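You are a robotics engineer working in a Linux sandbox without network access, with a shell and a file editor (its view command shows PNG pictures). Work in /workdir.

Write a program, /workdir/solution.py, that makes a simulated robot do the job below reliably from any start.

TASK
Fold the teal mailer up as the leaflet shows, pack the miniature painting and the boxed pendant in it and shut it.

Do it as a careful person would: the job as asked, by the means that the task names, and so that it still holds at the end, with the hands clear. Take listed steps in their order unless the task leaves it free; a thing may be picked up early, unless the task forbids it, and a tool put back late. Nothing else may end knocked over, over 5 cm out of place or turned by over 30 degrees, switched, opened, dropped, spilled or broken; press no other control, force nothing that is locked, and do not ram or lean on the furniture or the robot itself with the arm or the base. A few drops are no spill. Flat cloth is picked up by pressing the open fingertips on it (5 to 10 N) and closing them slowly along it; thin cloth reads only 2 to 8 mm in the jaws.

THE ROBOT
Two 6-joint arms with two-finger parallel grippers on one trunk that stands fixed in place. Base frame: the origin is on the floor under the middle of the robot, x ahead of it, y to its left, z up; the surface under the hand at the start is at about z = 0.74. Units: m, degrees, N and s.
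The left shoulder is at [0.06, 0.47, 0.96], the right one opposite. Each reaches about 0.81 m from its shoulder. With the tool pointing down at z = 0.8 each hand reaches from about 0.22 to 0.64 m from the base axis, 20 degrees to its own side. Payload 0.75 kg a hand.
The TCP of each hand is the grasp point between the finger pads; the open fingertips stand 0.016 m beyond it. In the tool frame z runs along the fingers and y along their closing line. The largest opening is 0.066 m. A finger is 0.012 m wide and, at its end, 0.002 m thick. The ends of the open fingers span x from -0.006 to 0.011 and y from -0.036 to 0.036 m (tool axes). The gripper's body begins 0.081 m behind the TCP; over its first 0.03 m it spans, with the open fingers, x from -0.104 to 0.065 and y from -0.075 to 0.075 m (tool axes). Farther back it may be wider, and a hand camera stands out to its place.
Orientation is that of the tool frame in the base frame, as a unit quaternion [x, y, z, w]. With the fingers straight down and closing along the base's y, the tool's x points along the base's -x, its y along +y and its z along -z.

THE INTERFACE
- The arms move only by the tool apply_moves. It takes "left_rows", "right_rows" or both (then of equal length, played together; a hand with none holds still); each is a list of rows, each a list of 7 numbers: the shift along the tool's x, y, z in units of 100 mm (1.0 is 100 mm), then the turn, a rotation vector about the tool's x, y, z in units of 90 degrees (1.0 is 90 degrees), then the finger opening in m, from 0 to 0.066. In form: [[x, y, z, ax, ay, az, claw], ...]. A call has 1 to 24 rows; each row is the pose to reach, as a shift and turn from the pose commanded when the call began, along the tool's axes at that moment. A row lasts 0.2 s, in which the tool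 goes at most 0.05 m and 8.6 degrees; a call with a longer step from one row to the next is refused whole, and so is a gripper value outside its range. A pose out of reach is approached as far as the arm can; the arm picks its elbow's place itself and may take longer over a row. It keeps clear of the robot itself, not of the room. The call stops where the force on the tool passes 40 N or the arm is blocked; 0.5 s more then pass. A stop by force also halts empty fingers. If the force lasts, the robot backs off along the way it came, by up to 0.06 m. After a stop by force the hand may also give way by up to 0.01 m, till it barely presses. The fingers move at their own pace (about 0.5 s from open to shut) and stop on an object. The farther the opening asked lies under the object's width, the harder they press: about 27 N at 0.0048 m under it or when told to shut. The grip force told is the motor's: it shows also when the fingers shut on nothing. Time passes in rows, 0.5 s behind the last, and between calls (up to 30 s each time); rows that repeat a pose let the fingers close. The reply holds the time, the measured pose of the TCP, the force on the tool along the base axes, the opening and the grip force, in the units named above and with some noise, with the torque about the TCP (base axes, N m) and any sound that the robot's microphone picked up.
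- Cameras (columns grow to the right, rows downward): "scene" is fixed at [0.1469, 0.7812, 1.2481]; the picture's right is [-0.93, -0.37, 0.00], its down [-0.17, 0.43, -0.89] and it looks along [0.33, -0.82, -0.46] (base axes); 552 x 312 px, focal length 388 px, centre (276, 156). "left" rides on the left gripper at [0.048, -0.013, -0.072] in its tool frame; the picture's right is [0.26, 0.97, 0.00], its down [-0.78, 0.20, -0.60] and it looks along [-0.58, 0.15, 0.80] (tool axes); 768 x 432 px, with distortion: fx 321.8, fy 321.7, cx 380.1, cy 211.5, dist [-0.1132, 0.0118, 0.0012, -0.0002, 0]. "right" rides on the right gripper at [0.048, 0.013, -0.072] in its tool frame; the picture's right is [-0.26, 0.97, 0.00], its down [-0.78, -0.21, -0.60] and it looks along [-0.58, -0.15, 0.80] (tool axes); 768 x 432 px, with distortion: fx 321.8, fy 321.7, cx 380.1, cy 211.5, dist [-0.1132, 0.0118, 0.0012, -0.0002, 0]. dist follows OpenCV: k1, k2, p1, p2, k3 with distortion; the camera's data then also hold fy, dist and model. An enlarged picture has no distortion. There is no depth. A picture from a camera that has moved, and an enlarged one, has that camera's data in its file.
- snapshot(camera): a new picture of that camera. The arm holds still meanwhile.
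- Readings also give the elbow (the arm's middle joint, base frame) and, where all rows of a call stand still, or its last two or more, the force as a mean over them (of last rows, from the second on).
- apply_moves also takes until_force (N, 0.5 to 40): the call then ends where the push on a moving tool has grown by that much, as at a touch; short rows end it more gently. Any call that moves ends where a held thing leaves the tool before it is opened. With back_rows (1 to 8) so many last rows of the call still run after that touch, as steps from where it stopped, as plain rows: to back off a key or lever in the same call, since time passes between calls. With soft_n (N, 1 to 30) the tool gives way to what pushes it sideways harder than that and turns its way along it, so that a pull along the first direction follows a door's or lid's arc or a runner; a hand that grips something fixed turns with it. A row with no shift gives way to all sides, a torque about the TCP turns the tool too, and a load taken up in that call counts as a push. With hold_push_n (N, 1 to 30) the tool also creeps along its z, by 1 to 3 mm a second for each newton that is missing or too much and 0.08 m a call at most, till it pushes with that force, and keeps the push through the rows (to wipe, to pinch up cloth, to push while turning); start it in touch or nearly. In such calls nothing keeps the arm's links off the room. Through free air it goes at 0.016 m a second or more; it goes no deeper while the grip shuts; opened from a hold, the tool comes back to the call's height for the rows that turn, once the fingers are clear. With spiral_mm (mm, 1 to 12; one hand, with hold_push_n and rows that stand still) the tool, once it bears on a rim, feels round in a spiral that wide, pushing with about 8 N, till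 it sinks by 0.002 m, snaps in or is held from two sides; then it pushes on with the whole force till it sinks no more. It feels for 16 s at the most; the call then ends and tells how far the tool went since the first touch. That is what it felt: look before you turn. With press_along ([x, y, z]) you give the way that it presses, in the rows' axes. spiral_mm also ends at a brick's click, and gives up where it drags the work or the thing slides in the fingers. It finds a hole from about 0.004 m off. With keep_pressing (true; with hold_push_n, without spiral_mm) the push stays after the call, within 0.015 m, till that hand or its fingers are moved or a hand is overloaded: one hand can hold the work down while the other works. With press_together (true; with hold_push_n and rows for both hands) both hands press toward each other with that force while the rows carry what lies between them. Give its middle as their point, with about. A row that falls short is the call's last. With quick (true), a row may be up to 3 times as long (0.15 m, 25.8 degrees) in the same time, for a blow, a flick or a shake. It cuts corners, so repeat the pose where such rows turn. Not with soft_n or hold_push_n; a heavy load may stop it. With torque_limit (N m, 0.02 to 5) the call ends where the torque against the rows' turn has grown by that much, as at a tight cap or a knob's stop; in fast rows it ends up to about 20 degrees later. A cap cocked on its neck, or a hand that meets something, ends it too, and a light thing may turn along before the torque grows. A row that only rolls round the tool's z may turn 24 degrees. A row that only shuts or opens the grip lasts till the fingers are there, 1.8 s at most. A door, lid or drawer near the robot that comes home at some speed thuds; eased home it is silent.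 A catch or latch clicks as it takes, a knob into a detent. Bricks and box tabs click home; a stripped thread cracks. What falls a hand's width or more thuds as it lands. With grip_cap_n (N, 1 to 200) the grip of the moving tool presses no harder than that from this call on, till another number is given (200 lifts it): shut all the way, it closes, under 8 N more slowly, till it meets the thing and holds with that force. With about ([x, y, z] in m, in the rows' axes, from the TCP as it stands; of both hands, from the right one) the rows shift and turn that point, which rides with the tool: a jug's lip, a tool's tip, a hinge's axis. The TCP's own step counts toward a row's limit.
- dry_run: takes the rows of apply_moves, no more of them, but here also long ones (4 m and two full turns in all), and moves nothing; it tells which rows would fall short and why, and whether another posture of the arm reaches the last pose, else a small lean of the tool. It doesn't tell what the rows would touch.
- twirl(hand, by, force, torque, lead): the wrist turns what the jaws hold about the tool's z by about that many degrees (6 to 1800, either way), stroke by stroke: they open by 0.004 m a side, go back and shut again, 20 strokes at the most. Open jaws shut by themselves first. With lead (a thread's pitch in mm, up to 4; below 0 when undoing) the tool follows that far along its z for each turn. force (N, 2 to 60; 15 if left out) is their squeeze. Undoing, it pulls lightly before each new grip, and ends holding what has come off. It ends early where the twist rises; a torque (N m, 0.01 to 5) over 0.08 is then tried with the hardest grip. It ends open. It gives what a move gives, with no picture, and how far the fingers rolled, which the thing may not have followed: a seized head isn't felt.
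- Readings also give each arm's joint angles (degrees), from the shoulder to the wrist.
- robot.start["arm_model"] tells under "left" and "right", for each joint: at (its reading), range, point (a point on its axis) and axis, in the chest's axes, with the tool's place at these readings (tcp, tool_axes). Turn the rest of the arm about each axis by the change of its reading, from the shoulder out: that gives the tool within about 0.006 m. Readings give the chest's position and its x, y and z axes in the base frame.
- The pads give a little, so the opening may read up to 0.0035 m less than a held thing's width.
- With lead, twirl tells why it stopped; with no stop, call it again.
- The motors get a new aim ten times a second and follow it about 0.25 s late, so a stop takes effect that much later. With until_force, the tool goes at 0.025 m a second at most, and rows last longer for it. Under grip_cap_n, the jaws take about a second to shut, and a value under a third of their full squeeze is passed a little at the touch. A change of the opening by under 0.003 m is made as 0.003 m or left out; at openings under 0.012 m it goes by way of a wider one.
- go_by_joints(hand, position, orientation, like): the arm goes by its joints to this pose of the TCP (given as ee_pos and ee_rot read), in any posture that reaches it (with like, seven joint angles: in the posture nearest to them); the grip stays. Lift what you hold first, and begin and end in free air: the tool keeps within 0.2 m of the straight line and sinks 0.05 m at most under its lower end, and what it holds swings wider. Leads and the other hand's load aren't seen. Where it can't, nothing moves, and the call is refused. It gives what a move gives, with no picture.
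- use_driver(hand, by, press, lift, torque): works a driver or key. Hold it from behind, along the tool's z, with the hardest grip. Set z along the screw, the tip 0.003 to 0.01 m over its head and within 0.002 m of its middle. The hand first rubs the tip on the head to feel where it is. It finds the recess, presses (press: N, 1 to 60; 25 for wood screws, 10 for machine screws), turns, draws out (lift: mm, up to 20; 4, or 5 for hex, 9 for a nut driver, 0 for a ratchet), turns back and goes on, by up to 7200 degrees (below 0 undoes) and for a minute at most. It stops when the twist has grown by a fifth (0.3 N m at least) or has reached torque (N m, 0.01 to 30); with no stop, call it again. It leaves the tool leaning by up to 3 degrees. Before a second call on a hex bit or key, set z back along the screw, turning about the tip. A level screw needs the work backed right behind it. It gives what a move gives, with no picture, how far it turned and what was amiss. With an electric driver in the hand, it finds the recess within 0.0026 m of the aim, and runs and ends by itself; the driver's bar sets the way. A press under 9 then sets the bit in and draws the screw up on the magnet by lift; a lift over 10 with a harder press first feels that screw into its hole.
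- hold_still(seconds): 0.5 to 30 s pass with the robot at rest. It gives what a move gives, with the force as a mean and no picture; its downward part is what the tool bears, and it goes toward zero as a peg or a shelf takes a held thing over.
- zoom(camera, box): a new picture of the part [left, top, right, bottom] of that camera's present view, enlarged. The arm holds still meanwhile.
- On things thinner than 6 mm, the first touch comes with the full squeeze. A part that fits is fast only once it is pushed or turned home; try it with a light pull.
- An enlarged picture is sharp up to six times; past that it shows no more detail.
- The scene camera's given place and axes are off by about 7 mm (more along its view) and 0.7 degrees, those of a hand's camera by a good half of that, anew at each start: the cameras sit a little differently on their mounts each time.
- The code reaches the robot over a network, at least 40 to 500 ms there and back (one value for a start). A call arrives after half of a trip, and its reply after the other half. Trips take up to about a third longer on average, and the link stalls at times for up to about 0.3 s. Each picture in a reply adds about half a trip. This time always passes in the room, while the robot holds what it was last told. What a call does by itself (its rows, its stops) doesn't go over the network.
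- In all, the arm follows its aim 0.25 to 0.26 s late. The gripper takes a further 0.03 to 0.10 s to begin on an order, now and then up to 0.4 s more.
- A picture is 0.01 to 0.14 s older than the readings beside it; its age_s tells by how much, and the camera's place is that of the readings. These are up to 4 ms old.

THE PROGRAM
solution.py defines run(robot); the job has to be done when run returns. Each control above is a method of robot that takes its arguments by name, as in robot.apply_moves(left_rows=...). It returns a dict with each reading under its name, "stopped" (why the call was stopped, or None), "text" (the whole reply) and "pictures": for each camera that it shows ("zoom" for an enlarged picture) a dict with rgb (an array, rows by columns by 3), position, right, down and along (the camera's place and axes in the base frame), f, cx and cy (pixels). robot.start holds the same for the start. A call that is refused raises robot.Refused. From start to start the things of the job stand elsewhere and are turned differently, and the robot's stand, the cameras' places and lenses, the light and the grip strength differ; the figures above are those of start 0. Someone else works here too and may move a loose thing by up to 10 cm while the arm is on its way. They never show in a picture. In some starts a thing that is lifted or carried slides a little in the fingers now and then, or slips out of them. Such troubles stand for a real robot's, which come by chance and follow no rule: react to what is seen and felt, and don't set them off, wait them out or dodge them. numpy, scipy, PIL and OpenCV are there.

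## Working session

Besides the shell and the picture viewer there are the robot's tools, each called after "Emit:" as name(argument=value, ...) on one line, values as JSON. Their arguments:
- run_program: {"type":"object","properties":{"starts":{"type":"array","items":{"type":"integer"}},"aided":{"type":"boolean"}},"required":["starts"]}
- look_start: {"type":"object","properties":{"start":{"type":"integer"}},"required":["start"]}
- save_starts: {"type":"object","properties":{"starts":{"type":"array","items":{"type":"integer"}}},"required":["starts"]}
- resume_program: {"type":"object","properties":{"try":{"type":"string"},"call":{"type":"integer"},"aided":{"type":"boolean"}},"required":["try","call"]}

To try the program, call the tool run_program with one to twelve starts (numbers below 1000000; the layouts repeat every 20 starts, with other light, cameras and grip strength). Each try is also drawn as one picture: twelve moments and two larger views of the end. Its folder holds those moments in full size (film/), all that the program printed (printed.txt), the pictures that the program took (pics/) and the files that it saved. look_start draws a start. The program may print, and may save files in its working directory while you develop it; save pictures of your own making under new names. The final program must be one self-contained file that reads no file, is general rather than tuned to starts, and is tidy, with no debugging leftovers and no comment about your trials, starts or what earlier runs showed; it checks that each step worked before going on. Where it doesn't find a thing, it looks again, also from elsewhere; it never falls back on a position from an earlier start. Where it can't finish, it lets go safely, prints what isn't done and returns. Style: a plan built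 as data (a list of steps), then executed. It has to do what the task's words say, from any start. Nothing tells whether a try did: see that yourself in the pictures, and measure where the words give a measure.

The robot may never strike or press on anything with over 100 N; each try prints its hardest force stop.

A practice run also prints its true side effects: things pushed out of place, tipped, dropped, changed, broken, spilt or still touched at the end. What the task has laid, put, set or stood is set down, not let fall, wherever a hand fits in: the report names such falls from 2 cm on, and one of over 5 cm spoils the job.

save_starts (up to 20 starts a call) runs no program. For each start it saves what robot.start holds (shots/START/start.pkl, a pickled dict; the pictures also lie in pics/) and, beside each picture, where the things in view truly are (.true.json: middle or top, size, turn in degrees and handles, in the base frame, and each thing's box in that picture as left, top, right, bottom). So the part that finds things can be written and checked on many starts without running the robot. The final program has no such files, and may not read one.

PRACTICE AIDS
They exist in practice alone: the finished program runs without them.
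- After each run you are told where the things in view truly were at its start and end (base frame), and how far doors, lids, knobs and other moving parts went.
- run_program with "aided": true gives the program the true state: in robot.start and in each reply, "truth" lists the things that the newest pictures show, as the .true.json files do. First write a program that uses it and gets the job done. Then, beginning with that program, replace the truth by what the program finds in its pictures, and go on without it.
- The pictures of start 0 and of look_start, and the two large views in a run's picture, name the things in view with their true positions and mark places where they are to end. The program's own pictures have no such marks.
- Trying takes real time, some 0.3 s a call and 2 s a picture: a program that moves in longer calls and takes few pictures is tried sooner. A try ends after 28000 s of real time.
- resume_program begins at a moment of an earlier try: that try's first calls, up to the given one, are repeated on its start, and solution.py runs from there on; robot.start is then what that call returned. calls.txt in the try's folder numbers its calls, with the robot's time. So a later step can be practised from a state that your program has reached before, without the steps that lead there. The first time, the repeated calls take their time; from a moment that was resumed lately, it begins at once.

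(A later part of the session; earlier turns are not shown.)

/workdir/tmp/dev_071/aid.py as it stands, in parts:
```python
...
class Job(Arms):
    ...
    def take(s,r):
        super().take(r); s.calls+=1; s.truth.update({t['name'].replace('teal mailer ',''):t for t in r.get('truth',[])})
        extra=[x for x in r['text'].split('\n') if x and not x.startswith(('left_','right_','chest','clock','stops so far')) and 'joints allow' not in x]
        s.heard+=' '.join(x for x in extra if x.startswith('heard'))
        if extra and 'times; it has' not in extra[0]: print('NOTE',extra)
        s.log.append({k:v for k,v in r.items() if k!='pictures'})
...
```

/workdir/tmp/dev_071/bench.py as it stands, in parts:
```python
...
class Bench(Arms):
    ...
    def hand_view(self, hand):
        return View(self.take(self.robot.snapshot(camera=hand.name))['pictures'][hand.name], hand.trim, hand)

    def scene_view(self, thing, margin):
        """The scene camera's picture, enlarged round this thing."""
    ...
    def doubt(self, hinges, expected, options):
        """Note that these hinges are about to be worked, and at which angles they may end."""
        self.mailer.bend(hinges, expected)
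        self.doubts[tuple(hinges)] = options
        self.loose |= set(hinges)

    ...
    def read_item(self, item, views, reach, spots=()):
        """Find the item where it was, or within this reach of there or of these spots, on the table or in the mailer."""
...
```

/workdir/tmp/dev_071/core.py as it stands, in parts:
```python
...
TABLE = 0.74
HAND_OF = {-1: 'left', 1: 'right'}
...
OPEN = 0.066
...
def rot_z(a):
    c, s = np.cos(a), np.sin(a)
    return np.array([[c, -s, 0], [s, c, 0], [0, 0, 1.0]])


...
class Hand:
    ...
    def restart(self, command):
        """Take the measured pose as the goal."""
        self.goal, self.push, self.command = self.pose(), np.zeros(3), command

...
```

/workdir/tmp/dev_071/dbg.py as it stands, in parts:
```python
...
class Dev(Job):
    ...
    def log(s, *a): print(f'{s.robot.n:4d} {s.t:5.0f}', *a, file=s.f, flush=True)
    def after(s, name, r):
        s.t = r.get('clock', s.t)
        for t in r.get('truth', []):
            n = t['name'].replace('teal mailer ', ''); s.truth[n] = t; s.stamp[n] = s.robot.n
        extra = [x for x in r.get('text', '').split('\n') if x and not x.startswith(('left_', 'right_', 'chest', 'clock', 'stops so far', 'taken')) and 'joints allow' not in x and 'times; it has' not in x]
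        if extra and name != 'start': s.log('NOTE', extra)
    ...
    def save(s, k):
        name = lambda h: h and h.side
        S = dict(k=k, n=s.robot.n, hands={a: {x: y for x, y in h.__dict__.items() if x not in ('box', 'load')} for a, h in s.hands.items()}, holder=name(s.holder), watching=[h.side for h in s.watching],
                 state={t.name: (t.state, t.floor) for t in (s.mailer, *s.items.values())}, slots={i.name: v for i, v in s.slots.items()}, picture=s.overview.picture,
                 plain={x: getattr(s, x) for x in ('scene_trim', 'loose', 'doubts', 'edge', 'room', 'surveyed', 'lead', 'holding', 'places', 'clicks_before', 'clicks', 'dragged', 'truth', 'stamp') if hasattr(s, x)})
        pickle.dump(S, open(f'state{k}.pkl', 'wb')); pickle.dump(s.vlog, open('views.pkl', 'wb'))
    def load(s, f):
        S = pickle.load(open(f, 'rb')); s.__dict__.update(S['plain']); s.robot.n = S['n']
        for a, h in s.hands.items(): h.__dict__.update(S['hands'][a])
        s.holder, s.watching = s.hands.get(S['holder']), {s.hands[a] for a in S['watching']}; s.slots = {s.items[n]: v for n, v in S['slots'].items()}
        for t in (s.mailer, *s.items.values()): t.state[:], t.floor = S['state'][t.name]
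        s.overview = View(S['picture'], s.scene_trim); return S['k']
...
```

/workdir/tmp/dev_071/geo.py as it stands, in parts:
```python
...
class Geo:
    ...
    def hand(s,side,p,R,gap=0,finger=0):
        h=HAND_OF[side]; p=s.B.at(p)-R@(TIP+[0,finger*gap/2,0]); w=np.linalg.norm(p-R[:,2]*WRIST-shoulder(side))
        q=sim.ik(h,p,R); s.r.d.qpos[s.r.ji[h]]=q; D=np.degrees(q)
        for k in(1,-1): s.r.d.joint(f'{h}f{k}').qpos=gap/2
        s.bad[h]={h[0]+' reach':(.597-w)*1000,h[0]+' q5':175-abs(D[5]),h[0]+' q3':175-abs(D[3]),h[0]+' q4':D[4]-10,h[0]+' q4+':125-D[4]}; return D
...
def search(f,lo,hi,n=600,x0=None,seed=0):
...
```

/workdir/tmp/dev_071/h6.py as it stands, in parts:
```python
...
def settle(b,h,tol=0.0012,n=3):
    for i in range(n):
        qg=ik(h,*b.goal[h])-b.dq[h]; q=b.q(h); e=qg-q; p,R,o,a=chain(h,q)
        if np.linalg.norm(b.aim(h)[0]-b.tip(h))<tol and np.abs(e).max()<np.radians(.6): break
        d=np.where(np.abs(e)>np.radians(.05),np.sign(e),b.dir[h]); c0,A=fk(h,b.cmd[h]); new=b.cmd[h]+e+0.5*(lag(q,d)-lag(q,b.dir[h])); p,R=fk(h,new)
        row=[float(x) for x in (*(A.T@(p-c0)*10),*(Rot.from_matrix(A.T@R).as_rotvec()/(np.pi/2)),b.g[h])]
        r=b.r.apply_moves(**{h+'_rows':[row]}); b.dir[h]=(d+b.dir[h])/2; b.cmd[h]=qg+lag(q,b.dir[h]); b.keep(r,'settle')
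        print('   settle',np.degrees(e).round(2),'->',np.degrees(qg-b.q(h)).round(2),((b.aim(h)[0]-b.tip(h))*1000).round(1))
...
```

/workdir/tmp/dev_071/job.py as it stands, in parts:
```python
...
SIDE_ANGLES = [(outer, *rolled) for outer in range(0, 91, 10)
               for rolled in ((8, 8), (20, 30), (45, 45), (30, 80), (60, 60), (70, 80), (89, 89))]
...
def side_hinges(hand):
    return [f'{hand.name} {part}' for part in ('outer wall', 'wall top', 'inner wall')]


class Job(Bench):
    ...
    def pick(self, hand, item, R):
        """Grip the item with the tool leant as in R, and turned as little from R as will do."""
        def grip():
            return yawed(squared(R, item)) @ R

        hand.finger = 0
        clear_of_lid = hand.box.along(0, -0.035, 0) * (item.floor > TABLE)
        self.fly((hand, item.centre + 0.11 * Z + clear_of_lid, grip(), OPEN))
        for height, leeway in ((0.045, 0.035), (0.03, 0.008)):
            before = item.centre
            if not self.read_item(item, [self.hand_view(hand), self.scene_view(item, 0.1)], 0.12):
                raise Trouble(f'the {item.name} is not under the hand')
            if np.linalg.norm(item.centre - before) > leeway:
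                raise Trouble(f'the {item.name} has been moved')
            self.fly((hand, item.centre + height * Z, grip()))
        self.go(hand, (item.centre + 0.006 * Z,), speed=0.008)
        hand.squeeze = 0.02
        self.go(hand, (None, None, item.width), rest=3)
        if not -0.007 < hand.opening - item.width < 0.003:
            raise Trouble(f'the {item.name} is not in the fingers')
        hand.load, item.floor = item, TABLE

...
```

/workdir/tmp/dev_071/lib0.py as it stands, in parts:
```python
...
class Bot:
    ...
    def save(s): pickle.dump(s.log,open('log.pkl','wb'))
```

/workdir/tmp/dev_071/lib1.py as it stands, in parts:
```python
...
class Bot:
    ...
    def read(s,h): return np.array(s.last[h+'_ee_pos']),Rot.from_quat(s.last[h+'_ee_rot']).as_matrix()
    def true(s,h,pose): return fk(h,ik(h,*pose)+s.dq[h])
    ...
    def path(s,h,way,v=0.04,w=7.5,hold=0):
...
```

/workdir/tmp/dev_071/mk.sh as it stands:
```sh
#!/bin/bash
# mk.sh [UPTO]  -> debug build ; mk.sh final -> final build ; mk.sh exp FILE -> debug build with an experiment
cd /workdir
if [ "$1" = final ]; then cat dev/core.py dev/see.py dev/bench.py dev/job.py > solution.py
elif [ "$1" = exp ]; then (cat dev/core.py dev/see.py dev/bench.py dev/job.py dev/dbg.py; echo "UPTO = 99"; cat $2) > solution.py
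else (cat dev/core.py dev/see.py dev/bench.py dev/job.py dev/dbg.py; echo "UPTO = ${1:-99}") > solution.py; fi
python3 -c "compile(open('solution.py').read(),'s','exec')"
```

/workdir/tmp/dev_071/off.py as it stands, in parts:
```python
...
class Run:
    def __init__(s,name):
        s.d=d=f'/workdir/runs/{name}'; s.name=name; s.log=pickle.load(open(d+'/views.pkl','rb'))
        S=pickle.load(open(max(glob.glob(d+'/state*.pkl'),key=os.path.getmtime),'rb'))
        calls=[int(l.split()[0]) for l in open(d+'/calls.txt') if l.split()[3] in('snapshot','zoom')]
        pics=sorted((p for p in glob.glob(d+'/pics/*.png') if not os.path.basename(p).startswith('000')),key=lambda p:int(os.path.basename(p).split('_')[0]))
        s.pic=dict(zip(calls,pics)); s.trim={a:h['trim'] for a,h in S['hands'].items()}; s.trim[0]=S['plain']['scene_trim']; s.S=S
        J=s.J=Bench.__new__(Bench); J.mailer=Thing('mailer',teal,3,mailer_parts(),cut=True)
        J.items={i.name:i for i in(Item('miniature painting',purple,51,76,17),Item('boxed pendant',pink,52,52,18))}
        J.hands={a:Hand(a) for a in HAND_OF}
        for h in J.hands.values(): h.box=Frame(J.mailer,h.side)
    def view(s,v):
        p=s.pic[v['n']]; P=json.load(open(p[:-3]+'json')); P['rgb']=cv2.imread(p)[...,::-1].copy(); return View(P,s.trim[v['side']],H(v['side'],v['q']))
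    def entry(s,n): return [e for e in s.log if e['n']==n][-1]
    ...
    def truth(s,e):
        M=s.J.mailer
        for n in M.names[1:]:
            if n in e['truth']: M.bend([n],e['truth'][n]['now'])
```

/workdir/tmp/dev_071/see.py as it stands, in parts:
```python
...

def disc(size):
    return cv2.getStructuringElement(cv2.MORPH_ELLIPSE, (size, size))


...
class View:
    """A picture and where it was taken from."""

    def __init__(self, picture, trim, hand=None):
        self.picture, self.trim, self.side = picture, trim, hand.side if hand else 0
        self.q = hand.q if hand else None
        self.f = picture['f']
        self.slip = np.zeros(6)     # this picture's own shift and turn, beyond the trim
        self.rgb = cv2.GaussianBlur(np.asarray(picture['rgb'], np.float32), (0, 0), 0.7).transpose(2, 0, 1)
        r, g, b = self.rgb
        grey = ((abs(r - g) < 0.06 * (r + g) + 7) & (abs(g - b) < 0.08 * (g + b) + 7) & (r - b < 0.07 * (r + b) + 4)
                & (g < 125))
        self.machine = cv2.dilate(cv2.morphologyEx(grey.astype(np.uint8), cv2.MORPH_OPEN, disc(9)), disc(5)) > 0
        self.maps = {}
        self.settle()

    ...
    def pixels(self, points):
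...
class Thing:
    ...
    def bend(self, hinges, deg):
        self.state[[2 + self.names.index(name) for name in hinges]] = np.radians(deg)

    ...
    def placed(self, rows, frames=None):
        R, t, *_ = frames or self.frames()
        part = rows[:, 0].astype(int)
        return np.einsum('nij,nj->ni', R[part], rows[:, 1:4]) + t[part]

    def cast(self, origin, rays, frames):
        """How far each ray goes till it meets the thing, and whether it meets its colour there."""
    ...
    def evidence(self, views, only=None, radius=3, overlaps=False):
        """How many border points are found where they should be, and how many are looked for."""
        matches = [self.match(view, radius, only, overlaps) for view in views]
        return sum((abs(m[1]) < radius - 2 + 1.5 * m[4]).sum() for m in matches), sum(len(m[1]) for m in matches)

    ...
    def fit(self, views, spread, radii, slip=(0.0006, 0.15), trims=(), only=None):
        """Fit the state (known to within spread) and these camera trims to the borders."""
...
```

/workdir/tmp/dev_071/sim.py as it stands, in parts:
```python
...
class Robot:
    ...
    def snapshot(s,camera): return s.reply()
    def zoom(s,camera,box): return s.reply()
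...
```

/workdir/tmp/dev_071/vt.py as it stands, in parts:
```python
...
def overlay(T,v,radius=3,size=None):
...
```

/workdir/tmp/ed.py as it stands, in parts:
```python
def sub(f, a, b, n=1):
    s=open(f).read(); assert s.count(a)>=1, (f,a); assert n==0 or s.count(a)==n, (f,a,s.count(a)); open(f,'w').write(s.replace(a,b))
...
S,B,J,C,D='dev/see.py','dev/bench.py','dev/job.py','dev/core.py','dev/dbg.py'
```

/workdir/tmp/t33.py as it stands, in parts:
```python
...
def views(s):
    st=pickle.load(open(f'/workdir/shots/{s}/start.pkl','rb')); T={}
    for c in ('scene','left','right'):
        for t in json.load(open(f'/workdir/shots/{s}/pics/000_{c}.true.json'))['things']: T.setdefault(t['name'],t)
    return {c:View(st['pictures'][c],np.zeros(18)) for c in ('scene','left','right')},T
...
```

```bash
cd /workdir; cat dev/vt.py; ls runs/072_start80/pics | grep zoom.png | head -3; cat > tmp/t70.py <<'E'
exec(open('/workdir/dev/off.py').read())
def pic(p):
    P=json.load(open(p[:-3]+'json')); P['rgb']=cv2.imread(p)[...,::-1].copy(); return P
R=Run('072_start80'); print(R.trim[0][12:15]*1000, np.degrees(R.trim[0][15:]))
M=R.J.mailer; J=R.J; J.loose=set()
out=[]
for f in ('028_zoom','058_zoom'):
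    P=pic(f'{R.d}/pics/{f}.png'); v=View(P,np.zeros(18)); M.state[:]=0; M.state[:3]=.3583,-.1141,np.radians(-26.5); known=M.state.copy()
    im=P['rgb'][...,::-1].copy()
    def draw(c):
        for u in v.pixels(M.placed(M.rims)): cv2.circle(im,tuple(np.int32(u.round())),1,c,-1)
    draw((0,0,255))
    M.search([v],0.056,0.008,12,3); print('search',(M.state-known)[:3]*[1000,1000,57.3])
    angle,seen=known[2]-M.state[2],M.centre; M.state[:]=known
    v.slip[:]=*(M.centre+rot_z(angle)@(v.place-seen)-v.place),0,0,angle; v.settle(); draw((0,255,255))
    for r in (30,20,12,6,3):
        M.fit([v],np.full(len(known),1e-4),(r,),(0.03,4)); print(r,M.evidence([v]),v.slip[:3]*1000,np.degrees(v.slip[3:]))
    draw((0,255,0)); out.append(im)
w=min(o.shape[1] for o in out); cv2.imwrite('tmp/o.png',np.vstack([o[:,:w] for o in out]))
E
python3 tmp/t70.py
```

```text
import sys,pickle,time,cv2,glob,types
exec(open('/workdir/dev/core.py').read()); exec(open('/workdir/dev/see.py').read())
np.set_printoptions(suppress=True,precision=2,linewidth=200)
def H(side,q): return types.SimpleNamespace(side=side,q=q) if side else None
def overlay(T,v,radius=3,size=None):
    im=np.array(v.picture['rgb']).copy(); im[v.machine]=im[v.machine]//2+np.uint8([0,0,50])
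    part,off,Js,Jc,noise=T.match(v,radius)
    # recover points from the jacobian
    fr=T.frames(); P=T.placed(T.rims,fr); rays=unit(P-v.place); far=np.linalg.norm(P-v.place,axis=1); met,_=T.cast(v.place,rays,fr)
    pull=-Jc[:,:3]; mom=-Jc[:,3:]; d=np.cross(pull,mom)/(pull**2).sum(1)[:,None]
    for u in v.pixels(P[met>far-.001]): cv2.circle(im,tuple(np.clip(u,-99,9999).round().astype(int)),0,(255,255,255),-1)
    for u,o,n in zip(v.pixels(v.place+d),off,noise): cv2.circle(im,tuple(np.clip(u,-99,9999).round().astype(int)),1,(255,255,0) if abs(o)<1+1.5*n else (255,0,0),-1)
    return cv2.resize(im,size,interpolation=cv2.INTER_AREA) if size else im
def sheet(ims,cols,w=640,f='/workdir/tmp/m.png'):
    ims=[cv2.resize(i,(w,w*9//16),interpolation=cv2.INTER_AREA) for i in ims]; ims+=[ims[0]*0]*(-len(ims)%cols)
    cv2.imwrite(f,np.vstack([np.hstack(ims[i:i+cols]) for i in range(0,len(ims),cols)])[:,:,::-1])
028_zoom.png
058_zoom.png
062_zoom.png
[ 3.98  6.99 -6.23] [ 0.39 -0.3   0.73]
search [-16. -32.   0.]
30 (np.int64(216), 315) [ 2.76  7.72 -6.76] [ 0.37 -0.35  0.8 ]
20 (np.int64(223), 316) [ 3.57  7.67 -6.61] [ 0.38 -0.33  0.79]
12 (np.int64(222), 316) [ 3.61  7.48 -6.64] [ 0.39 -0.33  0.79]
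6 (np.int64(223), 316) [ 3.76  7.41 -6.71] [ 0.38 -0.33  0.78]
3 (np.int64(222), 316) [ 3.81  7.43 -6.66] [ 0.39 -0.32  0.78]
search [-16. -32.   0.]
30 (np.int64(223), 316) [ 3.28  7.81 -6.39] [ 0.39 -0.34  0.77]
20 (np.int64(226), 315) [ 3.77  7.68 -6.51] [ 0.39 -0.32  0.78]
12 (np.int64(225), 315) [ 3.84  7.5  -6.56] [ 0.39 -0.32  0.78]
6 (np.int64(224), 316) [ 4.08  7.45 -6.74] [ 0.39 -0.32  0.77]
3 (np.int64(224), 316) [ 4.14  7.43 -6.81] [ 0.38 -0.32  0.76]
```

```bash
cd /workdir; cat >> tmp/t70.py <<'E'
o=overlay(M,v); print(o.shape, v.f, M.state[:3]*[1000,1000,57.3]); cv2.imwrite('tmp/o.png',cv2.resize(o[...,::-1],None,fx=2,fy=2))
E
python3 tmp/t70.py | tail -1
```

```text
(312, 552, 3) 1105.7 [ 358.3 -114.1  -26.5]
```

View /workdir/tmp/o.png

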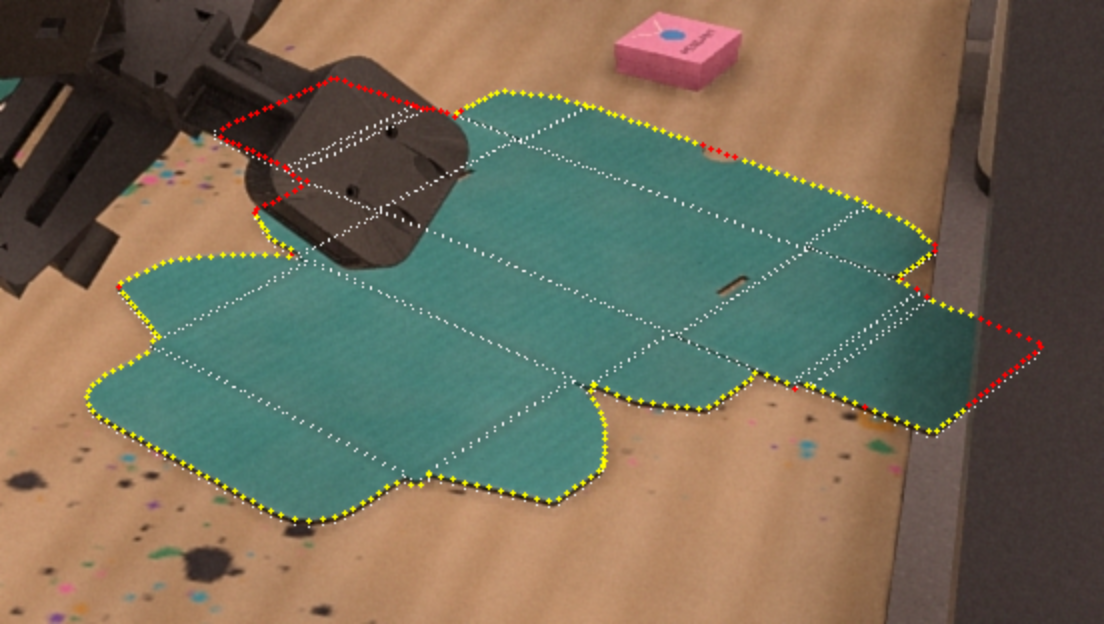

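```bash
cd /workdir; cat > tmp/t71.py <<'E'
import glob,cv2,numpy as np,re,os
np.set_printoptions(suppress=True,precision=3,linewidth=200)
D={}
for d in glob.glob('runs/*_start*')+glob.glob('shots/*'):
    s=int(re.findall(r'\d+',d)[-1])
    if os.path.exists(d+'/pics/000_scene.png') and (s not in D) and not open(d+'/calls.txt').read().count('xx') if d.startswith('runs') and os.path.exists(d+'/calls.txt') else d.startswith('shots'): D.setdefault(s,d)
print(len(D))
rows=[]
for s,d in sorted(D.items()):
    o=[s]
    for c in('scene','left','right'):
        f=sorted(glob.glob(f'{d}/pics/*{c}.png'))
        if not f: o+=[np.nan]*5; continue
        b,g,r=cv2.GaussianBlur(np.float32(cv2.imread(f[0])),(0,0),.7).transpose(2,0,1)
        m=(g<100)&(g>20)&(abs(r-g)<.2*(r+g))&(abs(b-g)<.2*(b+g))
        grey=((abs(r - g) < 0.06 * (r + g) + 7) & (abs(g - b) < 0.08 * (g + b) + 7) & (r - b < 0.07 * (r + b) + 4)& (g < 125))
        o+=[np.median((r/g)[m]),np.median((b/g)[m]),m.mean(),grey[m].mean(),np.median(g[m])]
    rows.append(o)
R=np.array(rows); np.save('tmp/cast.npy',R)
for k,c in enumerate(('scene','left','right')):
    A=R[:,1+5*k:6+5*k]; print(c); print(np.nanpercentile(A,[0,2,10,50,90,98,100],axis=0))
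    print(R[np.argsort(A[:,3])[:7]][:,[0,*range(1+5*k,6+5*k)]])
import pickle; pickle.dump(D,open('tmp/D.pkl','wb'))
E
python3 tmp/t71.py
```

```text
135
scene
[[ 0.926  0.902  0.175  0.022 39.507]
 [ 0.955  0.966  0.189  0.768 42.942]
 [ 0.973  0.993  0.222  0.819 48.123]
 [ 1.009  1.033  0.298  0.902 57.823]
 [ 1.047  1.074  0.364  0.954 68.367]
 [ 1.072  1.1    0.432  0.975 76.595]
 [ 1.229  1.117  0.503  0.983 80.633]]
[[ 80.      1.229   0.902   0.352   0.022  55.256]
 [113.      0.981   1.025   0.342   0.731  56.656]
 [133.      1.014   1.006   0.299   0.763  43.852]
 [132.      1.034   1.014   0.307   0.77   57.02 ]
 [ 67.      1.04    1.045   0.427   0.783  62.169]
 [ 13.      0.986   1.022   0.286   0.789  53.743]
 [125.      1.009   1.063   0.287   0.792  39.507]]
left
[[ 0.935  0.942  0.297  0.86  30.634]
 [ 0.942  0.953  0.305  0.911 32.056]
 [ 0.965  0.978  0.318  0.932 36.321]
 [ 1.012  1.015  0.344  0.954 42.037]
 [ 1.063  1.065  0.385  0.97  48.341]
 [ 1.095  1.074  0.408  0.979 53.977]
 [ 1.106  1.092  0.432  0.984 54.671]]
[[ 105.       1.088    0.947    0.323    0.86    36.335]
 [  30.       1.09     0.956    0.317    0.898   43.357]
 [ 128.       1.088    0.955    0.339    0.91    43.704]
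 [  49.       1.094    0.971    0.332    0.912   40.495]
 [  54.       1.106    0.965    0.354    0.913   38.567]
 [  12.       1.095    1.       0.361    0.92    34.953]
 [1008.       0.959    1.068    0.348    0.92    33.06 ]]
right
[[ 0.904  0.901  0.307  0.638 32.714]
 [ 0.938  0.929  0.314  0.792 34.621]
 [ 0.965  0.964  0.33   0.826 37.284]
 [ 1.015  1.006  0.373  0.878 42.876]
 [ 1.059  1.06   0.418  0.912 48.214]
 [ 1.093  1.088  0.439  0.93  52.398]
 [ 1.141  1.095  0.51   0.946 60.889]]
[[1016.       1.141    0.901    0.437    0.638   39.01 ]
 [1010.       0.996    1.066    0.392    0.781   36.28 ]
 [ 110.       1.019    0.964    0.389    0.788   34.431]
 [  60.       1.103    0.96     0.377    0.794   45.986]
 [  64.       1.021    0.987    0.437    0.796   39.101]
 [  78.       1.065    0.973    0.411    0.796   41.375]
 [  20.       1.077    0.975    0.41     0.798   38.311]]
```

```bash
cd /workdir; cat tmp/ed.py; grep -n "View(" dev/core.py dev/see.py dev/bench.py dev/job.py dev/dbg.py; sed -n 1,18p dev/core.py; sed -n 109,258p dev/core.py
```

```text
def sub(f, a, b, n=1):
    s=open(f).read(); assert s.count(a)>=1, (f,a); assert n==0 or s.count(a)==n, (f,a,s.count(a)); open(f,'w').write(s.replace(a,b))
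def rep(f, start, end, new):
    s=open(f).read(); i=s.index(start); j=s.index(end,i+1); open(f,'w').write(s[:i]+new+s[j:])
S,B,J,C,D='dev/see.py','dev/bench.py','dev/job.py','dev/core.py','dev/dbg.py'
dev/bench.py:79:        self.overview = View(robot.start['pictures']['scene'], self.scene_trim)
dev/bench.py:112:        return View(self.take(self.robot.snapshot(camera=hand.name))['pictures'][hand.name], hand.trim, hand)
dev/bench.py:121:        return View(self.take(self.robot.zoom(camera='scene', box=box))['pictures']['zoom'], self.scene_trim)
dev/job.py:72:        self.overview = View(self.take(self.robot.snapshot(camera='scene'))['pictures']['scene'], self.scene_trim)
dev/dbg.py:87:        s.overview = View(S['picture'], s.scene_trim); return S['k']
"""Folds a roll-end mailer, packs two things in it and shuts it, with two soft arms and three cameras."""
import re
from collections import namedtuple
from contextlib import suppress
from itertools import cycle, product

import cv2
import numpy as np
from scipy.spatial.transform import Rotation as Rot

TABLE = 0.74
HAND_OF = {-1: 'left', 1: 'right'}
UPPER, FORE, WRIST, KINK = 0.30585, 0.3, 0.19973, np.radians(11.226)    # the arm's links
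TIP = np.array([0.0025, 0, 0.016])                                      # the fingertips, from the TCP
STIFFNESS = np.array([70, 280, 350, 50, 100, 20.0])                     # of the joints, in N m per radian
OPEN = 0.066


class Hand:
    """One soft arm. Goals are true fingertip poses; commands allow for joint offsets, friction and load."""

    def __init__(self, side):
        self.side, self.name = side, HAND_OF[side]
        self.trim = np.zeros(18)
        self.way = np.zeros(6)
        self.finger = 0         # the fingertip that goals refer to: -1 or 1 along tool y, 0 for their middle
        self.squeeze = 0.0      # how far the asked opening lies under the expected one
        self.gap = OPEN
        self.load = None        # the thing that it carries

    def read(self, reply):
        R = Rot.from_quat(reply[self.name + '_ee_rot']).as_matrix()
        self.q = inverse(self.side, np.array(reply[self.name + '_ee_pos']), R)
        self.opening = reply[self.name + '_finger_gap']

    def restart(self, command):
        """Take the measured pose as the goal."""
        self.goal, self.push, self.command = self.pose(), np.zeros(3), command

    def pose(self):
        return forward(self.side, self.q, self.trim)

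    def joints(self, p, R):
        return inverse(self.side, p, R, self.trim)

    def lead_with(self, R, way):
        """Refer goals to the fingertip that lies this way at these axes."""
        self.finger = int(np.sign(R[:, 1] @ way))

    def lever(self, gap=None):
        return TIP + [0, self.finger * (self.gap if gap is None else gap) / 2, 0]

    def tip(self):
        p, R = self.pose()
        return p + R @ self.lever()

    def aim(self):
        p, R = self.goal
        return p + R @ self.lever()

    def jacobian(self, q):
        p, R, points, axes = chain(self.side, q)
        return np.cross(axes, p + R @ self.lever() - points)

    def missing_push(self):
        """The further force that would bring the fingertip to its goal."""
        J = self.jacobian(self.q)
        return np.linalg.solve(J.T @ (J / STIFFNESS[:, None]), self.aim() - self.tip())

    def path(self, stops, speed=0.03, spin=6, rest=0):
        """Rows (tip, axes, gap, push) through stops given alike; None keeps a value, but drops a push."""
        last, rows = (self.aim(), self.goal[1], self.gap, self.push), []
        for stop in stops:
            p0, R0, gap0, push0 = last
            p, R, gap, push = (list(stop) + [None] * 3)[:4]
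            last = p, R, gap, push = (p0 if p is None else np.array(p, float), R0 if R is None else R,
                                      gap0 if gap is None else gap, np.zeros(3) if push is None else np.array(push, float))
            twist = Rot.from_matrix(R0.T @ R).as_rotvec()
            n = max(1, int(np.ceil(max(np.linalg.norm(p - p0) / speed, np.degrees(np.linalg.norm(twist)) / spin,
                                       np.linalg.norm((push - push0) * [1, 1, .25]) / 1.3))))
            rows += [(p0 + (p - p0) * t, R0 @ rotation(twist * t), gap0 + (gap - gap0) * t,
                      push0 + (push - push0) * t) for t in np.arange(1, n + 1) / n]
        return rows + rows[-1:] * rest

    def swing(self, p=None, R=None, gap=None):
        """Like path, through free air, turning the way that the joints allow."""
        p0 = self.aim()
        p, R, gap = p0 if p is None else p, self.goal[1] if R is None else R, self.gap if gap is None else gap
        qa, qb = self.joints(*self.goal), self.joints(p - R @ self.lever(gap), R)
        n = 1 + int(max(np.degrees(np.abs(qb - qa)[[0, 3, 4, 5]]).max() / 6, np.linalg.norm(p - p0) / 0.03))
        return self.path([(p0 + (p - p0) * t, forward(self.side, qa + (qb - qa) * t, self.trim)[1],
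                           self.gap + (gap - self.gap) * t) for t in np.arange(1, n + 1) / n], 0.035, 7)

    def states(self, rows):
        out, way = [], self.way
        before = self.joints(*self.goal)
        for p, R, gap, push in rows:
            goal = (p - R @ self.lever(gap), R)
            q = self.joints(*goal)
            way, before = np.clip(way + np.degrees(q - before) / 0.15, -1, 1), q
            out.append((q + friction_lag(q, way) + self.jacobian(q) @ push / STIFFNESS, gap, way, goal, push))
        return out

    def rows(self, states):
        origin, axes = forward(self.side, self.command)
        out = []
        for command, gap, *_ in states:
            p, R = forward(self.side, command)
            out.append([*map(float, axes.T @ (p - origin) * 10),
                        *map(float, Rot.from_matrix(axes.T @ R).as_rotvec() / (np.pi / 2)),
                        float(np.clip(gap - self.squeeze, 0, OPEN))])
        return out


class Arms:
    """Plays fingertip paths on one hand or both."""

    def __init__(self, robot):
        self.robot = robot
        self.hands = {side: Hand(side) for side in HAND_OF}
        self.clicks = 0
        self.take(robot.start)
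        for hand in self.hands.values():
            hand.restart(hand.q)

    def take(self, reply):
        self.clicks += len(re.findall(r'^heard:.*click', reply.get('text', ''), re.M))
        for hand in self.hands.values():
            if hand.name + '_ee_pos' in reply:
                hand.read(reply)
        return reply

    def dwell(self, seconds):
        self.take(self.robot.hold_still(seconds=seconds))

    def play(self, paths, **options):
        n = max(map(len, paths.values()))
        states = {hand: hand.states(rows + rows[-1:] * (n - len(rows))) for hand, rows in paths.items()}
        i = stops = 0
        while i < n:
            rows = {hand.name + '_rows': hand.rows(s[i:i + 24]) for hand, s in states.items()}
            reply = self.take(self.robot.apply_moves(**rows, **options))
            why = str(reply['stopped'] or '')
            i = min(n, i + (int(re.search(r'row (\d+)', why)[1]) if 'left the tool' in why else 24))
            for hand, s in states.items():
                hand.command, hand.gap, hand.way, hand.goal, hand.push = s[i - 1]
                if why:
                    hand.command = hand.q
                if hand.load and hand.opening < hand.load.width - 0.01:
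                    hand.load.state[:2] = hand.tip()[:2]
                    why, hand.load = f'the {hand.load.name} slipped out of the fingers', None
            if why and 'left the tool' not in why or 'out of reach' in reply['text']:
                for hand in self.hands.values():
                    if why and hand in states or re.search(rf'{hand.name} hand(\)| out of reach)', reply['text']):
                        hand.restart(hand.q)
                raise (Cramped if "robot's body" in reply['text'] else Trouble)(why or 'a pose was out of reach')
            i -= bool(why) and i == n and stops < 3
            stops += bool(why)

    def go(self, hand, *stops, speed=0.03, spin=6, rest=0, **options):
        self.play({hand: hand.path(stops, speed, spin, rest)}, **options)

    def fly(self, *moves):
        """Each move is (hand, tip, axes, gap), through free air; what the hand trails by is then allowed for."""
        self.play({hand: hand.swing(*target) for hand, *target in moves})
        for hand, *_ in moves:
            hand.command = hand.command + 0.7 * (hand.q + friction_lag(hand.q, hand.way) - hand.command)
```

```bash
cd /workdir; python3 - <<'E'
exec(open('tmp/ed.py').read())
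sub(S,'''def disc(size):''','''def tint_of(picture):
    """A camera's colour cast, told by the dark grey robot that fills much of its picture."""
    r, g, b = cv2.GaussianBlur(np.asarray(picture['rgb'], np.float32), (0, 0), 0.7).transpose(2, 0, 1)
    robot = (20 < g) & (g < 100) & (abs(r - g) < 0.25 * (r + g)) & (abs(b - g) < 0.25 * (b + g))
    if robot.mean() < 0.05:
        return np.ones(3, np.float32)
    return np.float32([np.median(channel[robot] / g[robot]) for channel in (r, g, b)]) / np.float32([1.01, 1, 1.02])


def disc(size):''')
sub(S,'def __init__(self, picture, trim, hand=None):','def __init__(self, picture, tint, trim, hand=None):')
sub(S,"self.rgb = cv2.GaussianBlur(np.asarray(picture['rgb'], np.float32), (0, 0), 0.7).transpose(2, 0, 1)\n        r, g, b = self.rgb","self.rgb = cv2.GaussianBlur(np.asarray(picture['rgb'], np.float32) / tint, (0, 0), 0.7).transpose(2, 0, 1)\n        r, g, b = self.rgb")
sub(B,"        self.overview = View(robot.start['pictures']['scene'], self.scene_trim)\n","        self.tints = {camera: tint_of(picture) for camera, picture in robot.start['pictures'].items()}\n        self.overview = None    # the scene camera's whole view\n")
sub(B,"        return View(self.take(self.robot.snapshot(camera=hand.name))['pictures'][hand.name], hand.trim, hand)","        picture = self.take(self.robot.snapshot(camera=hand.name))['pictures'][hand.name]\n        return View(picture, self.tints[hand.name], hand.trim, hand)")
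sub(B,"        return View(self.take(self.robot.zoom(camera='scene', box=box))['pictures']['zoom'], self.scene_trim)","        picture = self.take(self.robot.zoom(camera='scene', box=box))['pictures']['zoom']\n        return View(picture, self.tints['scene'], self.scene_trim)")
sub(J,"        self.overview = View(self.take(self.robot.snapshot(camera='scene'))['pictures']['scene'], self.scene_trim)","        picture = self.take(self.robot.snapshot(camera='scene'))['pictures']['scene']\n        self.overview = View(picture, self.tints['scene'], self.scene_trim)")
sub(D,"s.overview = View(S['picture'], s.scene_trim)","s.overview = View(S['picture'], s.tints['scene'], s.scene_trim)")
sub(D,"for x in ('scene_trim', ","for x in ('tints', 'scene_trim', ")
sub('dev/off.py',"return View(P,s.trim[v['side']],","return View(P,s.tints[v['side']],s.trim[v['side']],")
sub('dev/off.py',"        J=s.J=Bench","        s.tints={a:tint_of(dict(rgb=cv2.imread(f'{d}/pics/000_{n}.png')[...,::-1].copy())) for a,n in {0:'scene',**HAND_OF}.items()}\n        J=s.J=Bench")
E
cat > tmp/t72.py <<'E'
exec(open('/workdir/dev/off.py').read())
import sys
for name in sys.argv[1:]:
    R=Run(name); T=R.tints; J=R.J; o=[]
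    E=[e for e in R.log if all(v['n'] in R.pic for v in e['views'])]
    for wb in (0,1):
        R.tints=T if wb else {a:np.ones(3,np.float32) for a in T}
        ev={'mailer':np.zeros((3,2)),'miniature painting':np.zeros((3,2)),'boxed pendant':np.zeros((3,2))}
        for e in [e for e in E if e['kind']=='mailer'][::9]+[e for e in E if e['kind']=='item']:
            V=[R.view(v) for v in e['views']]
            if not V: continue
            t=J.mailer if e['kind']=='mailer' else J.items[e['thing']]; t.state[:]=e['after']
            if e['kind']=='item': t.floor=TABLE+.003*(abs(t.state[1])<.1 and e['n']>400)
            t.fit(V,np.full(len(t.state),1e-4),(6,3),(.001,.2))
            for v in V: ev[t.name][v.side+1]+=t.evidence([v],radius=3+(e['kind']=='item'))
        o.append(np.concatenate([100*a[:,0]/a[:,1].clip(1) for a in ev.values()]).round().astype(int))
    print(name,' '.join(f'{T[a][0]:.2f}/{T[a][2]:.2f}' for a in(-1,0,1)),o[1],o[1]-o[0],flush=True)
E
(python3 tmp/t72.py 072_start80 072_start81 072_start82 072_start83 072_start84 072_start1003 070_start60 070_start61 070_start62 > tmp/a.txt 2>&1 &  python3 tmp/t72.py 070_start64 070_start65 070_start67 070_start70 070_start73 070_start75 070_start77 070_start78 070_start79 > tmp/b.txt 2>&1; wait); cat tmp/a.txt tmp/b.txt
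```

```text
072_start80 1.06/0.93 1.22/0.89 0.96/1.00 [ 96  94  95  96  95  97  96 100  99] [ 0 33  0  1 24  0  3 99  1]
072_start81 1.00/1.01 0.96/1.03 0.97/1.02 [97 94 98 96 86 97  0 97 99] [  0  -2   0   0 -13   0   0  -2   0]
072_start82 1.01/0.98 1.01/1.00 0.98/1.00 [ 94  92  89  97  98   0   0  96 100] [0 1 0 0 0 0 0 0 1]
072_start83 1.00/0.96 1.01/0.95 1.06/0.91 [ 97  94  97  97  97  95 100  96  91] [ 0  1  1  0  0  1  0  1 -1]
072_start84 0.99/1.04 0.97/1.08 0.99/1.05 [96 95 96 95 94 94 93 96 93] [ 0  0  0  0  2  0  0 -3 -1]
072_start1003 1.06/1.00 1.04/1.04 0.97/1.04 [ 95  97  97  97 100   0 100  99  99] [1 1 0 0 0 0 0 0 0]
070_start60 1.03/0.97 1.00/1.01 1.09/0.94 [81 82 95 97 98  0  0 99 89] [ 0  0  1  1 -1  0  0  0 -6]
070_start61 1.01/0.97 1.03/0.99 0.99/0.99 [ 94  96  95  96 100  99   0  99  97] [0 0 0 2 1 0 0 0 1]
070_start62 0.95/1.05 0.96/1.05 1.01/1.00 [93 95 92 97 98  0  0 97 98] [0 0 0 0 0 0 0 0 1]
070_start64 0.93/0.99 1.03/0.98 1.01/0.97 [93 94 93 96 97 97 92 96 97] [0 1 0 0 1 0 0 1 2]
070_start65 0.93/0.99 0.99/0.98 1.01/0.96 [ 95  94  96  98  97 100   0  96  88] [ 1  0  0  1  0  0  0  1 -3]
070_start67 1.01/0.97 1.03/1.02 1.03/0.95 [ 96  96  95  96  94  98  99  97 100] [ 0  0  0 -1  1  0  0 -1  1]
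070_start70 1.03/1.00 1.05/1.01 0.98/1.05 [93 93 95 90 88 98  0 97 94] [ 0  2  0  0  1  0  0  0 -2]
070_start73 1.01/0.99 1.04/0.98 1.01/0.98 [96 97 96 97 98  0  0 95 93] [ 0  3  1 -1 13  0  0  1 -1]
070_start75 1.01/1.02 1.05/0.98 1.00/1.05 [97 97 95 81 87 99  0 95 98] [ 0  0 -1  0  1  0  0  1 -2]
070_start77 0.94/1.07 0.98/1.04 0.96/1.06 [96 90 94 97 96 97  0 95 99] [ 0 -2 -1 -1 -1  0  0 -1 -1]
070_start78 1.03/0.99 1.02/1.03 1.05/0.95 [94 96 96 96 97 93  0 89 88] [ 0  1  1  0  0 -1  0 -1  0]
070_start79 0.96/1.04 1.02/1.04 0.99/1.02 [ 93  98  97  94  96 100  98  96  96] [-1  0  0  2  1  0 -1  0 -1]
```

```bash
cd /workdir; python3 - <<'E'
exec(open('tmp/ed.py').read())
sub(J,"""            if not self.read_item(item, [self.hand_view(hand), self.scene_view(item, 0.1)], 0.12):
""","""            views = [self.hand_view(hand), self.scene_view(item, 0.1)]
            if not (self.read_item(item, views, 0.12) or self.read_item(item, views[:1], 0.03)):
""")
sub(D,"        s.overview = View(S['picture'], s.tints['scene'], s.scene_trim); return S['k']","""        s.overview = View(S['picture'], s.tints['scene'], s.scene_trim)
        if S.get('adopt'):
            s.take(s.robot.start); s.holder = None; s.watching = set(s.hands.values()); s.truth = {}
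            for h in s.hands.values(): h.finger = 0; h.gap = OPEN; h.restart(h.q)
            s.after('x', s.robot.start); s.take(s.robot.snapshot(camera='scene')); [s.hand_view(h) for h in s.hands.values()]
            m = s.truth['teal mailer']; s.mailer.state[:3] = *m['centre'][:2], np.radians(m['yaw'])
            for n in s.mailer.names[1:]:
                if n in s.truth: s.mailer.bend([n], s.truth[n]['now'])
            exec(S['adopt']); s.log('ADOPT', s.true())
        return S['k']""")
import pickle,cv2,numpy as np
exec(open('dev/vt.py').read())
S_=pickle.load(open('runs/072_start1003/state19.pkl','rb'))
S_['plain']['tints']={n:tint_of(dict(rgb=cv2.imread(f'runs/072_start1003/pics/000_{n}.png')[...,::-1].copy())) for n in('scene','left','right')}
S_['adopt']="s.doubt(side_hinges(s.hands[-1]), (90, 89, 89), SIDE_ANGLES); s.dragged |= {'front wall', 'back wall'}; s.clicks_before[-1] = s.clicks"
S_['n']=368
pickle.dump(S_,open('tmp/adopt1003.pkl','wb'))
E
cp tmp/adopt1003.pkl state.pkl; dev/mk.sh 20; sed -n 437,488p dev/job.py
```

```text
        self.withdraw(hand)

    def is_upright(self, wall):
        return self.is_bent(wall, 79.5) and wall not in self.dragged

    def straighten_front_wall(self, side):
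        hand = self.worker(side, 'inside')
        box = hand.box
        self.fly((hand, box.at(190, -30, 90), box.lean(-20, 44, -79), 0.0))
        self.fly((hand, box.at(135, -85, 50)))
        self.fly((hand, box.at(76, -82, 28)))
        self.doubt(['front wall'], 84, range(60, 97, 3))
        self.go(hand, (box.at(76, -59, 28), None, None, box.along(2 * Y)), speed=0.006, rest=1)
        self.dragged.discard('front wall')
        self.go(hand, (box.at(76, -80, 28),), (box.at(150, -85, 60),), speed=0.015)
        self.withdraw(hand)

    def straighten_back_wall(self, side):
        hand = self.worker(side, 'inside')
        box = hand.box
        self.reach_behind_lid(hand, 62)
        self.doubt(['back wall'], 82, range(60, 97, 3))
        self.go(hand, self.behind_lid(box, 78, 0.3), self.behind_lid(box, 92, 0.5), speed=0.012, rest=1)
        self.dragged.discard('back wall')
        self.go(hand, self.behind_lid(box, 75), (self.behind_lid(box, 75)[0] + box.along(0.06, 0, 0.03),), speed=0.02)
        self.withdraw(hand)

    def lid_pose(self):
        """Where the lid's hinge is, and how far the lid tips toward the front."""
        wall = self.mailer['back wall']
        return np.array([0, 51.6 + 58.8 * cos(wall), 1.5 + 58.8 * sin(wall)]), wall + self.mailer['lid'] - 90

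    def lid_is_clear(self):
        """Whether a side that is being raised will pass the lid's wing."""
        self.look()
        return self.hands[1].box.local(self.mailer.point('lid', 0, 165))[1] > 52

    def straighten_lid(self, side):
        hand = self.worker(side, 'inside')
        box, (hinge, start) = hand.box, self.lid_pose()

        def stop(angle, force=0):
            return box.at(hinge + 78 * up(angle) + 4 * up(angle + 90) + 84 * X), None, None, box.along(Y) * force

        self.fly((hand, box.at(170, -20, 150), box.lean(-70, 33, -90), 0.0))
        self.fly((hand, stop(start + 12)[0]))
        self.doubt(['lid'], 3, range(-15, 22, 3))
        self.go(hand, stop(0, 1.5), stop(-12, 2), stop(-24, 2), speed=0.008)
        self.dwell(3)
        self.go(hand, stop(start + 12), (box.at(170, -20, 150),), speed=0.015)
        self.withdraw(hand)
```

Emit:
resume_program(try="071_start1003", call=368, aided=true)

```text
start 1003: the program ran to its end; ended at 1043 s after 184 calls; force stops 2, the hardest at 40 N; side effects: none; picture: runs/073_start1003/film.png
truly, at the start (base frame, m): teal mailer middle [0.352, 0.011, 0.741], turned -60.0 degrees; miniature painting middle [0.356, 0.311, 0.748], turned -101.0 degrees; teal mailer inside top [0.356, 0.013, 0.743], turned -60.0 degrees; boxed pendant middle [0.378, -0.273, 0.749], turned -114.0 degrees; teal mailer right wall top middle [0.427, -0.12, 0.741], turned to -0.0 degrees (shut 90.0, open 0.0); teal mailer right inner wall middle [0.443, -0.148, 0.741], turned to -0.0 degrees (shut 90.0, open 0.0); teal mailer right outer wall middle [0.411, -0.091, 0.741], turned to -0.0 degrees (shut 90.0, open 0.0); teal mailer right front ear middle [0.336, -0.121, 0.741], turned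 to -0.0 degrees (shut 90.0, open 0.0); teal mailer right back ear middle [0.475, -0.043, 0.741], turned to 0.0 degrees (shut 90.0, open 0.0); teal mailer front wall middle [0.282, -0.028, 0.741], turned to 0.0 degrees (shut 90.0, open 0.0); teal mailer left back ear middle [0.369, 0.144, 0.741], turned to 0.0 degrees (shut 90.0, open 0.0); teal mailer back wall middle [0.423, 0.051, 0.741], turned to -0.0 degrees (shut 90.0, open 0.0); teal mailer left lid wing middle [0.444, 0.176, 0.741], turned to 0.0 degrees (shut 90.0, open 0.0); teal mailer left inner wall middle [0.262, 0.17, 0.741], turned to -0.0 degrees (shut 90.0, open 0.0); teal mailer right lid wing middle [0.541, 0.005, 0.741], turned to 0.0 degrees (shut 90.0, open 0.0); teal mailer left wall top middle [0.278, 0.143, 0.741], turned to -0.0 degrees (shut 90.0, open 0.0)
truly, at the end (base frame, m): teal mailer middle [0.363, 0.004, 0.741], turned -90.0 degrees; miniature painting middle [0.46, 0.275, 0.748], turned -89.0 degrees; teal mailer inside top [0.367, 0.004, 0.743], turned -90.0 degrees; boxed pendant middle [0.444, -0.256, 0.749], turned -90.0 degrees; teal mailer left lid wing middle [0.417, 0.103, 0.851], turned to 1.0 degrees (shut 90.0, open 0.0); teal mailer right lid wing middle [0.417, -0.094, 0.851], turned to 0.0 degrees (shut 90.0, open 0.0); teal mailer left wall top middle [0.363, 0.09, 0.801], turned to 90.1 degrees (shut 90.0, open 0.0); teal mailer right inner wall middle [0.362, -0.178, 0.742], turned to -0.1 degrees (shut 90.0, open 0.0); teal mailer right wall top middle [0.362, -0.146, 0.742], turned to 0.3 degrees (shut 90.0, open 0.0); teal mailer right front ear middle [0.333, -0.08, 0.77], turned to 91.4 degrees (shut 90.0, open 0.0); teal mailer left outer wall middle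 [0.363, 0.093, 0.771], turned to 89.5 degrees (shut 90.0, open 0.0); teal mailer left inner wall middle [0.363, 0.086, 0.772], turned to 89.2 degrees (shut 90.0, open 0.0); teal mailer right outer wall middle [0.362, -0.114, 0.741], turned to -0.0 degrees (shut 90.0, open 0.0); teal mailer left back ear middle [0.393, 0.089, 0.77], turned to 89.6 degrees (shut 90.0, open 0.0); teal mailer right back ear middle [0.392, -0.081, 0.77], turned to 88.1 degrees (shut 90.0, open 0.0); teal mailer tuck flap middle [0.419, 0.004, 0.926], turned to -0.0 degrees (shut 90.0, open 0.0)
truly, parts that move: teal mailer right wall top turns from 90 (shut) to 0 (open) degrees: -0 at the start, -0 to 1.1 on the way, 0.3 at the end; teal mailer right inner wall turns from 90 (shut) to 0 (open) degrees: -0 at the start, -0.1 to -0 on the way, -0.1 at the end; teal mailer right outer wall turns from 90 (shut) to 0 (open) degrees: -0 at the start, -0.1 to 0.7 on the way, -0 at the end; teal mailer right front ear turns from 90 (shut) to 0 (open) degrees: -0 at the start, -12.6 to 156.3 on the way, 91.4 at the end; teal mailer right back ear turns from 90 (shut) to 0 (open) degrees: 0 at the start, -9.1 to 151.3 on the way, 88.1 at the end; teal mailer front wall turns from 90 (shut) to 0 (open) degrees: 0 at the start, 0 to 140.9 on the way, 88.4 at the end; teal mailer left back ear turns from 90 (shut) to 0 (open) degrees: 0 at the start, -4 to 161.9 on the way, 89.6 at the end; teal mailer back wall turns from 90 (shut) to 0 (open) degrees: -0 at the start, -0 to 91.2 on the way, 88.5 at the end
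step 20, 1043 s, real 299 s; roll the left side in: stopped in row 7 (left hand): the force on the tool passed its limit at 40 N (the readi | roll the left side in x3 True
```

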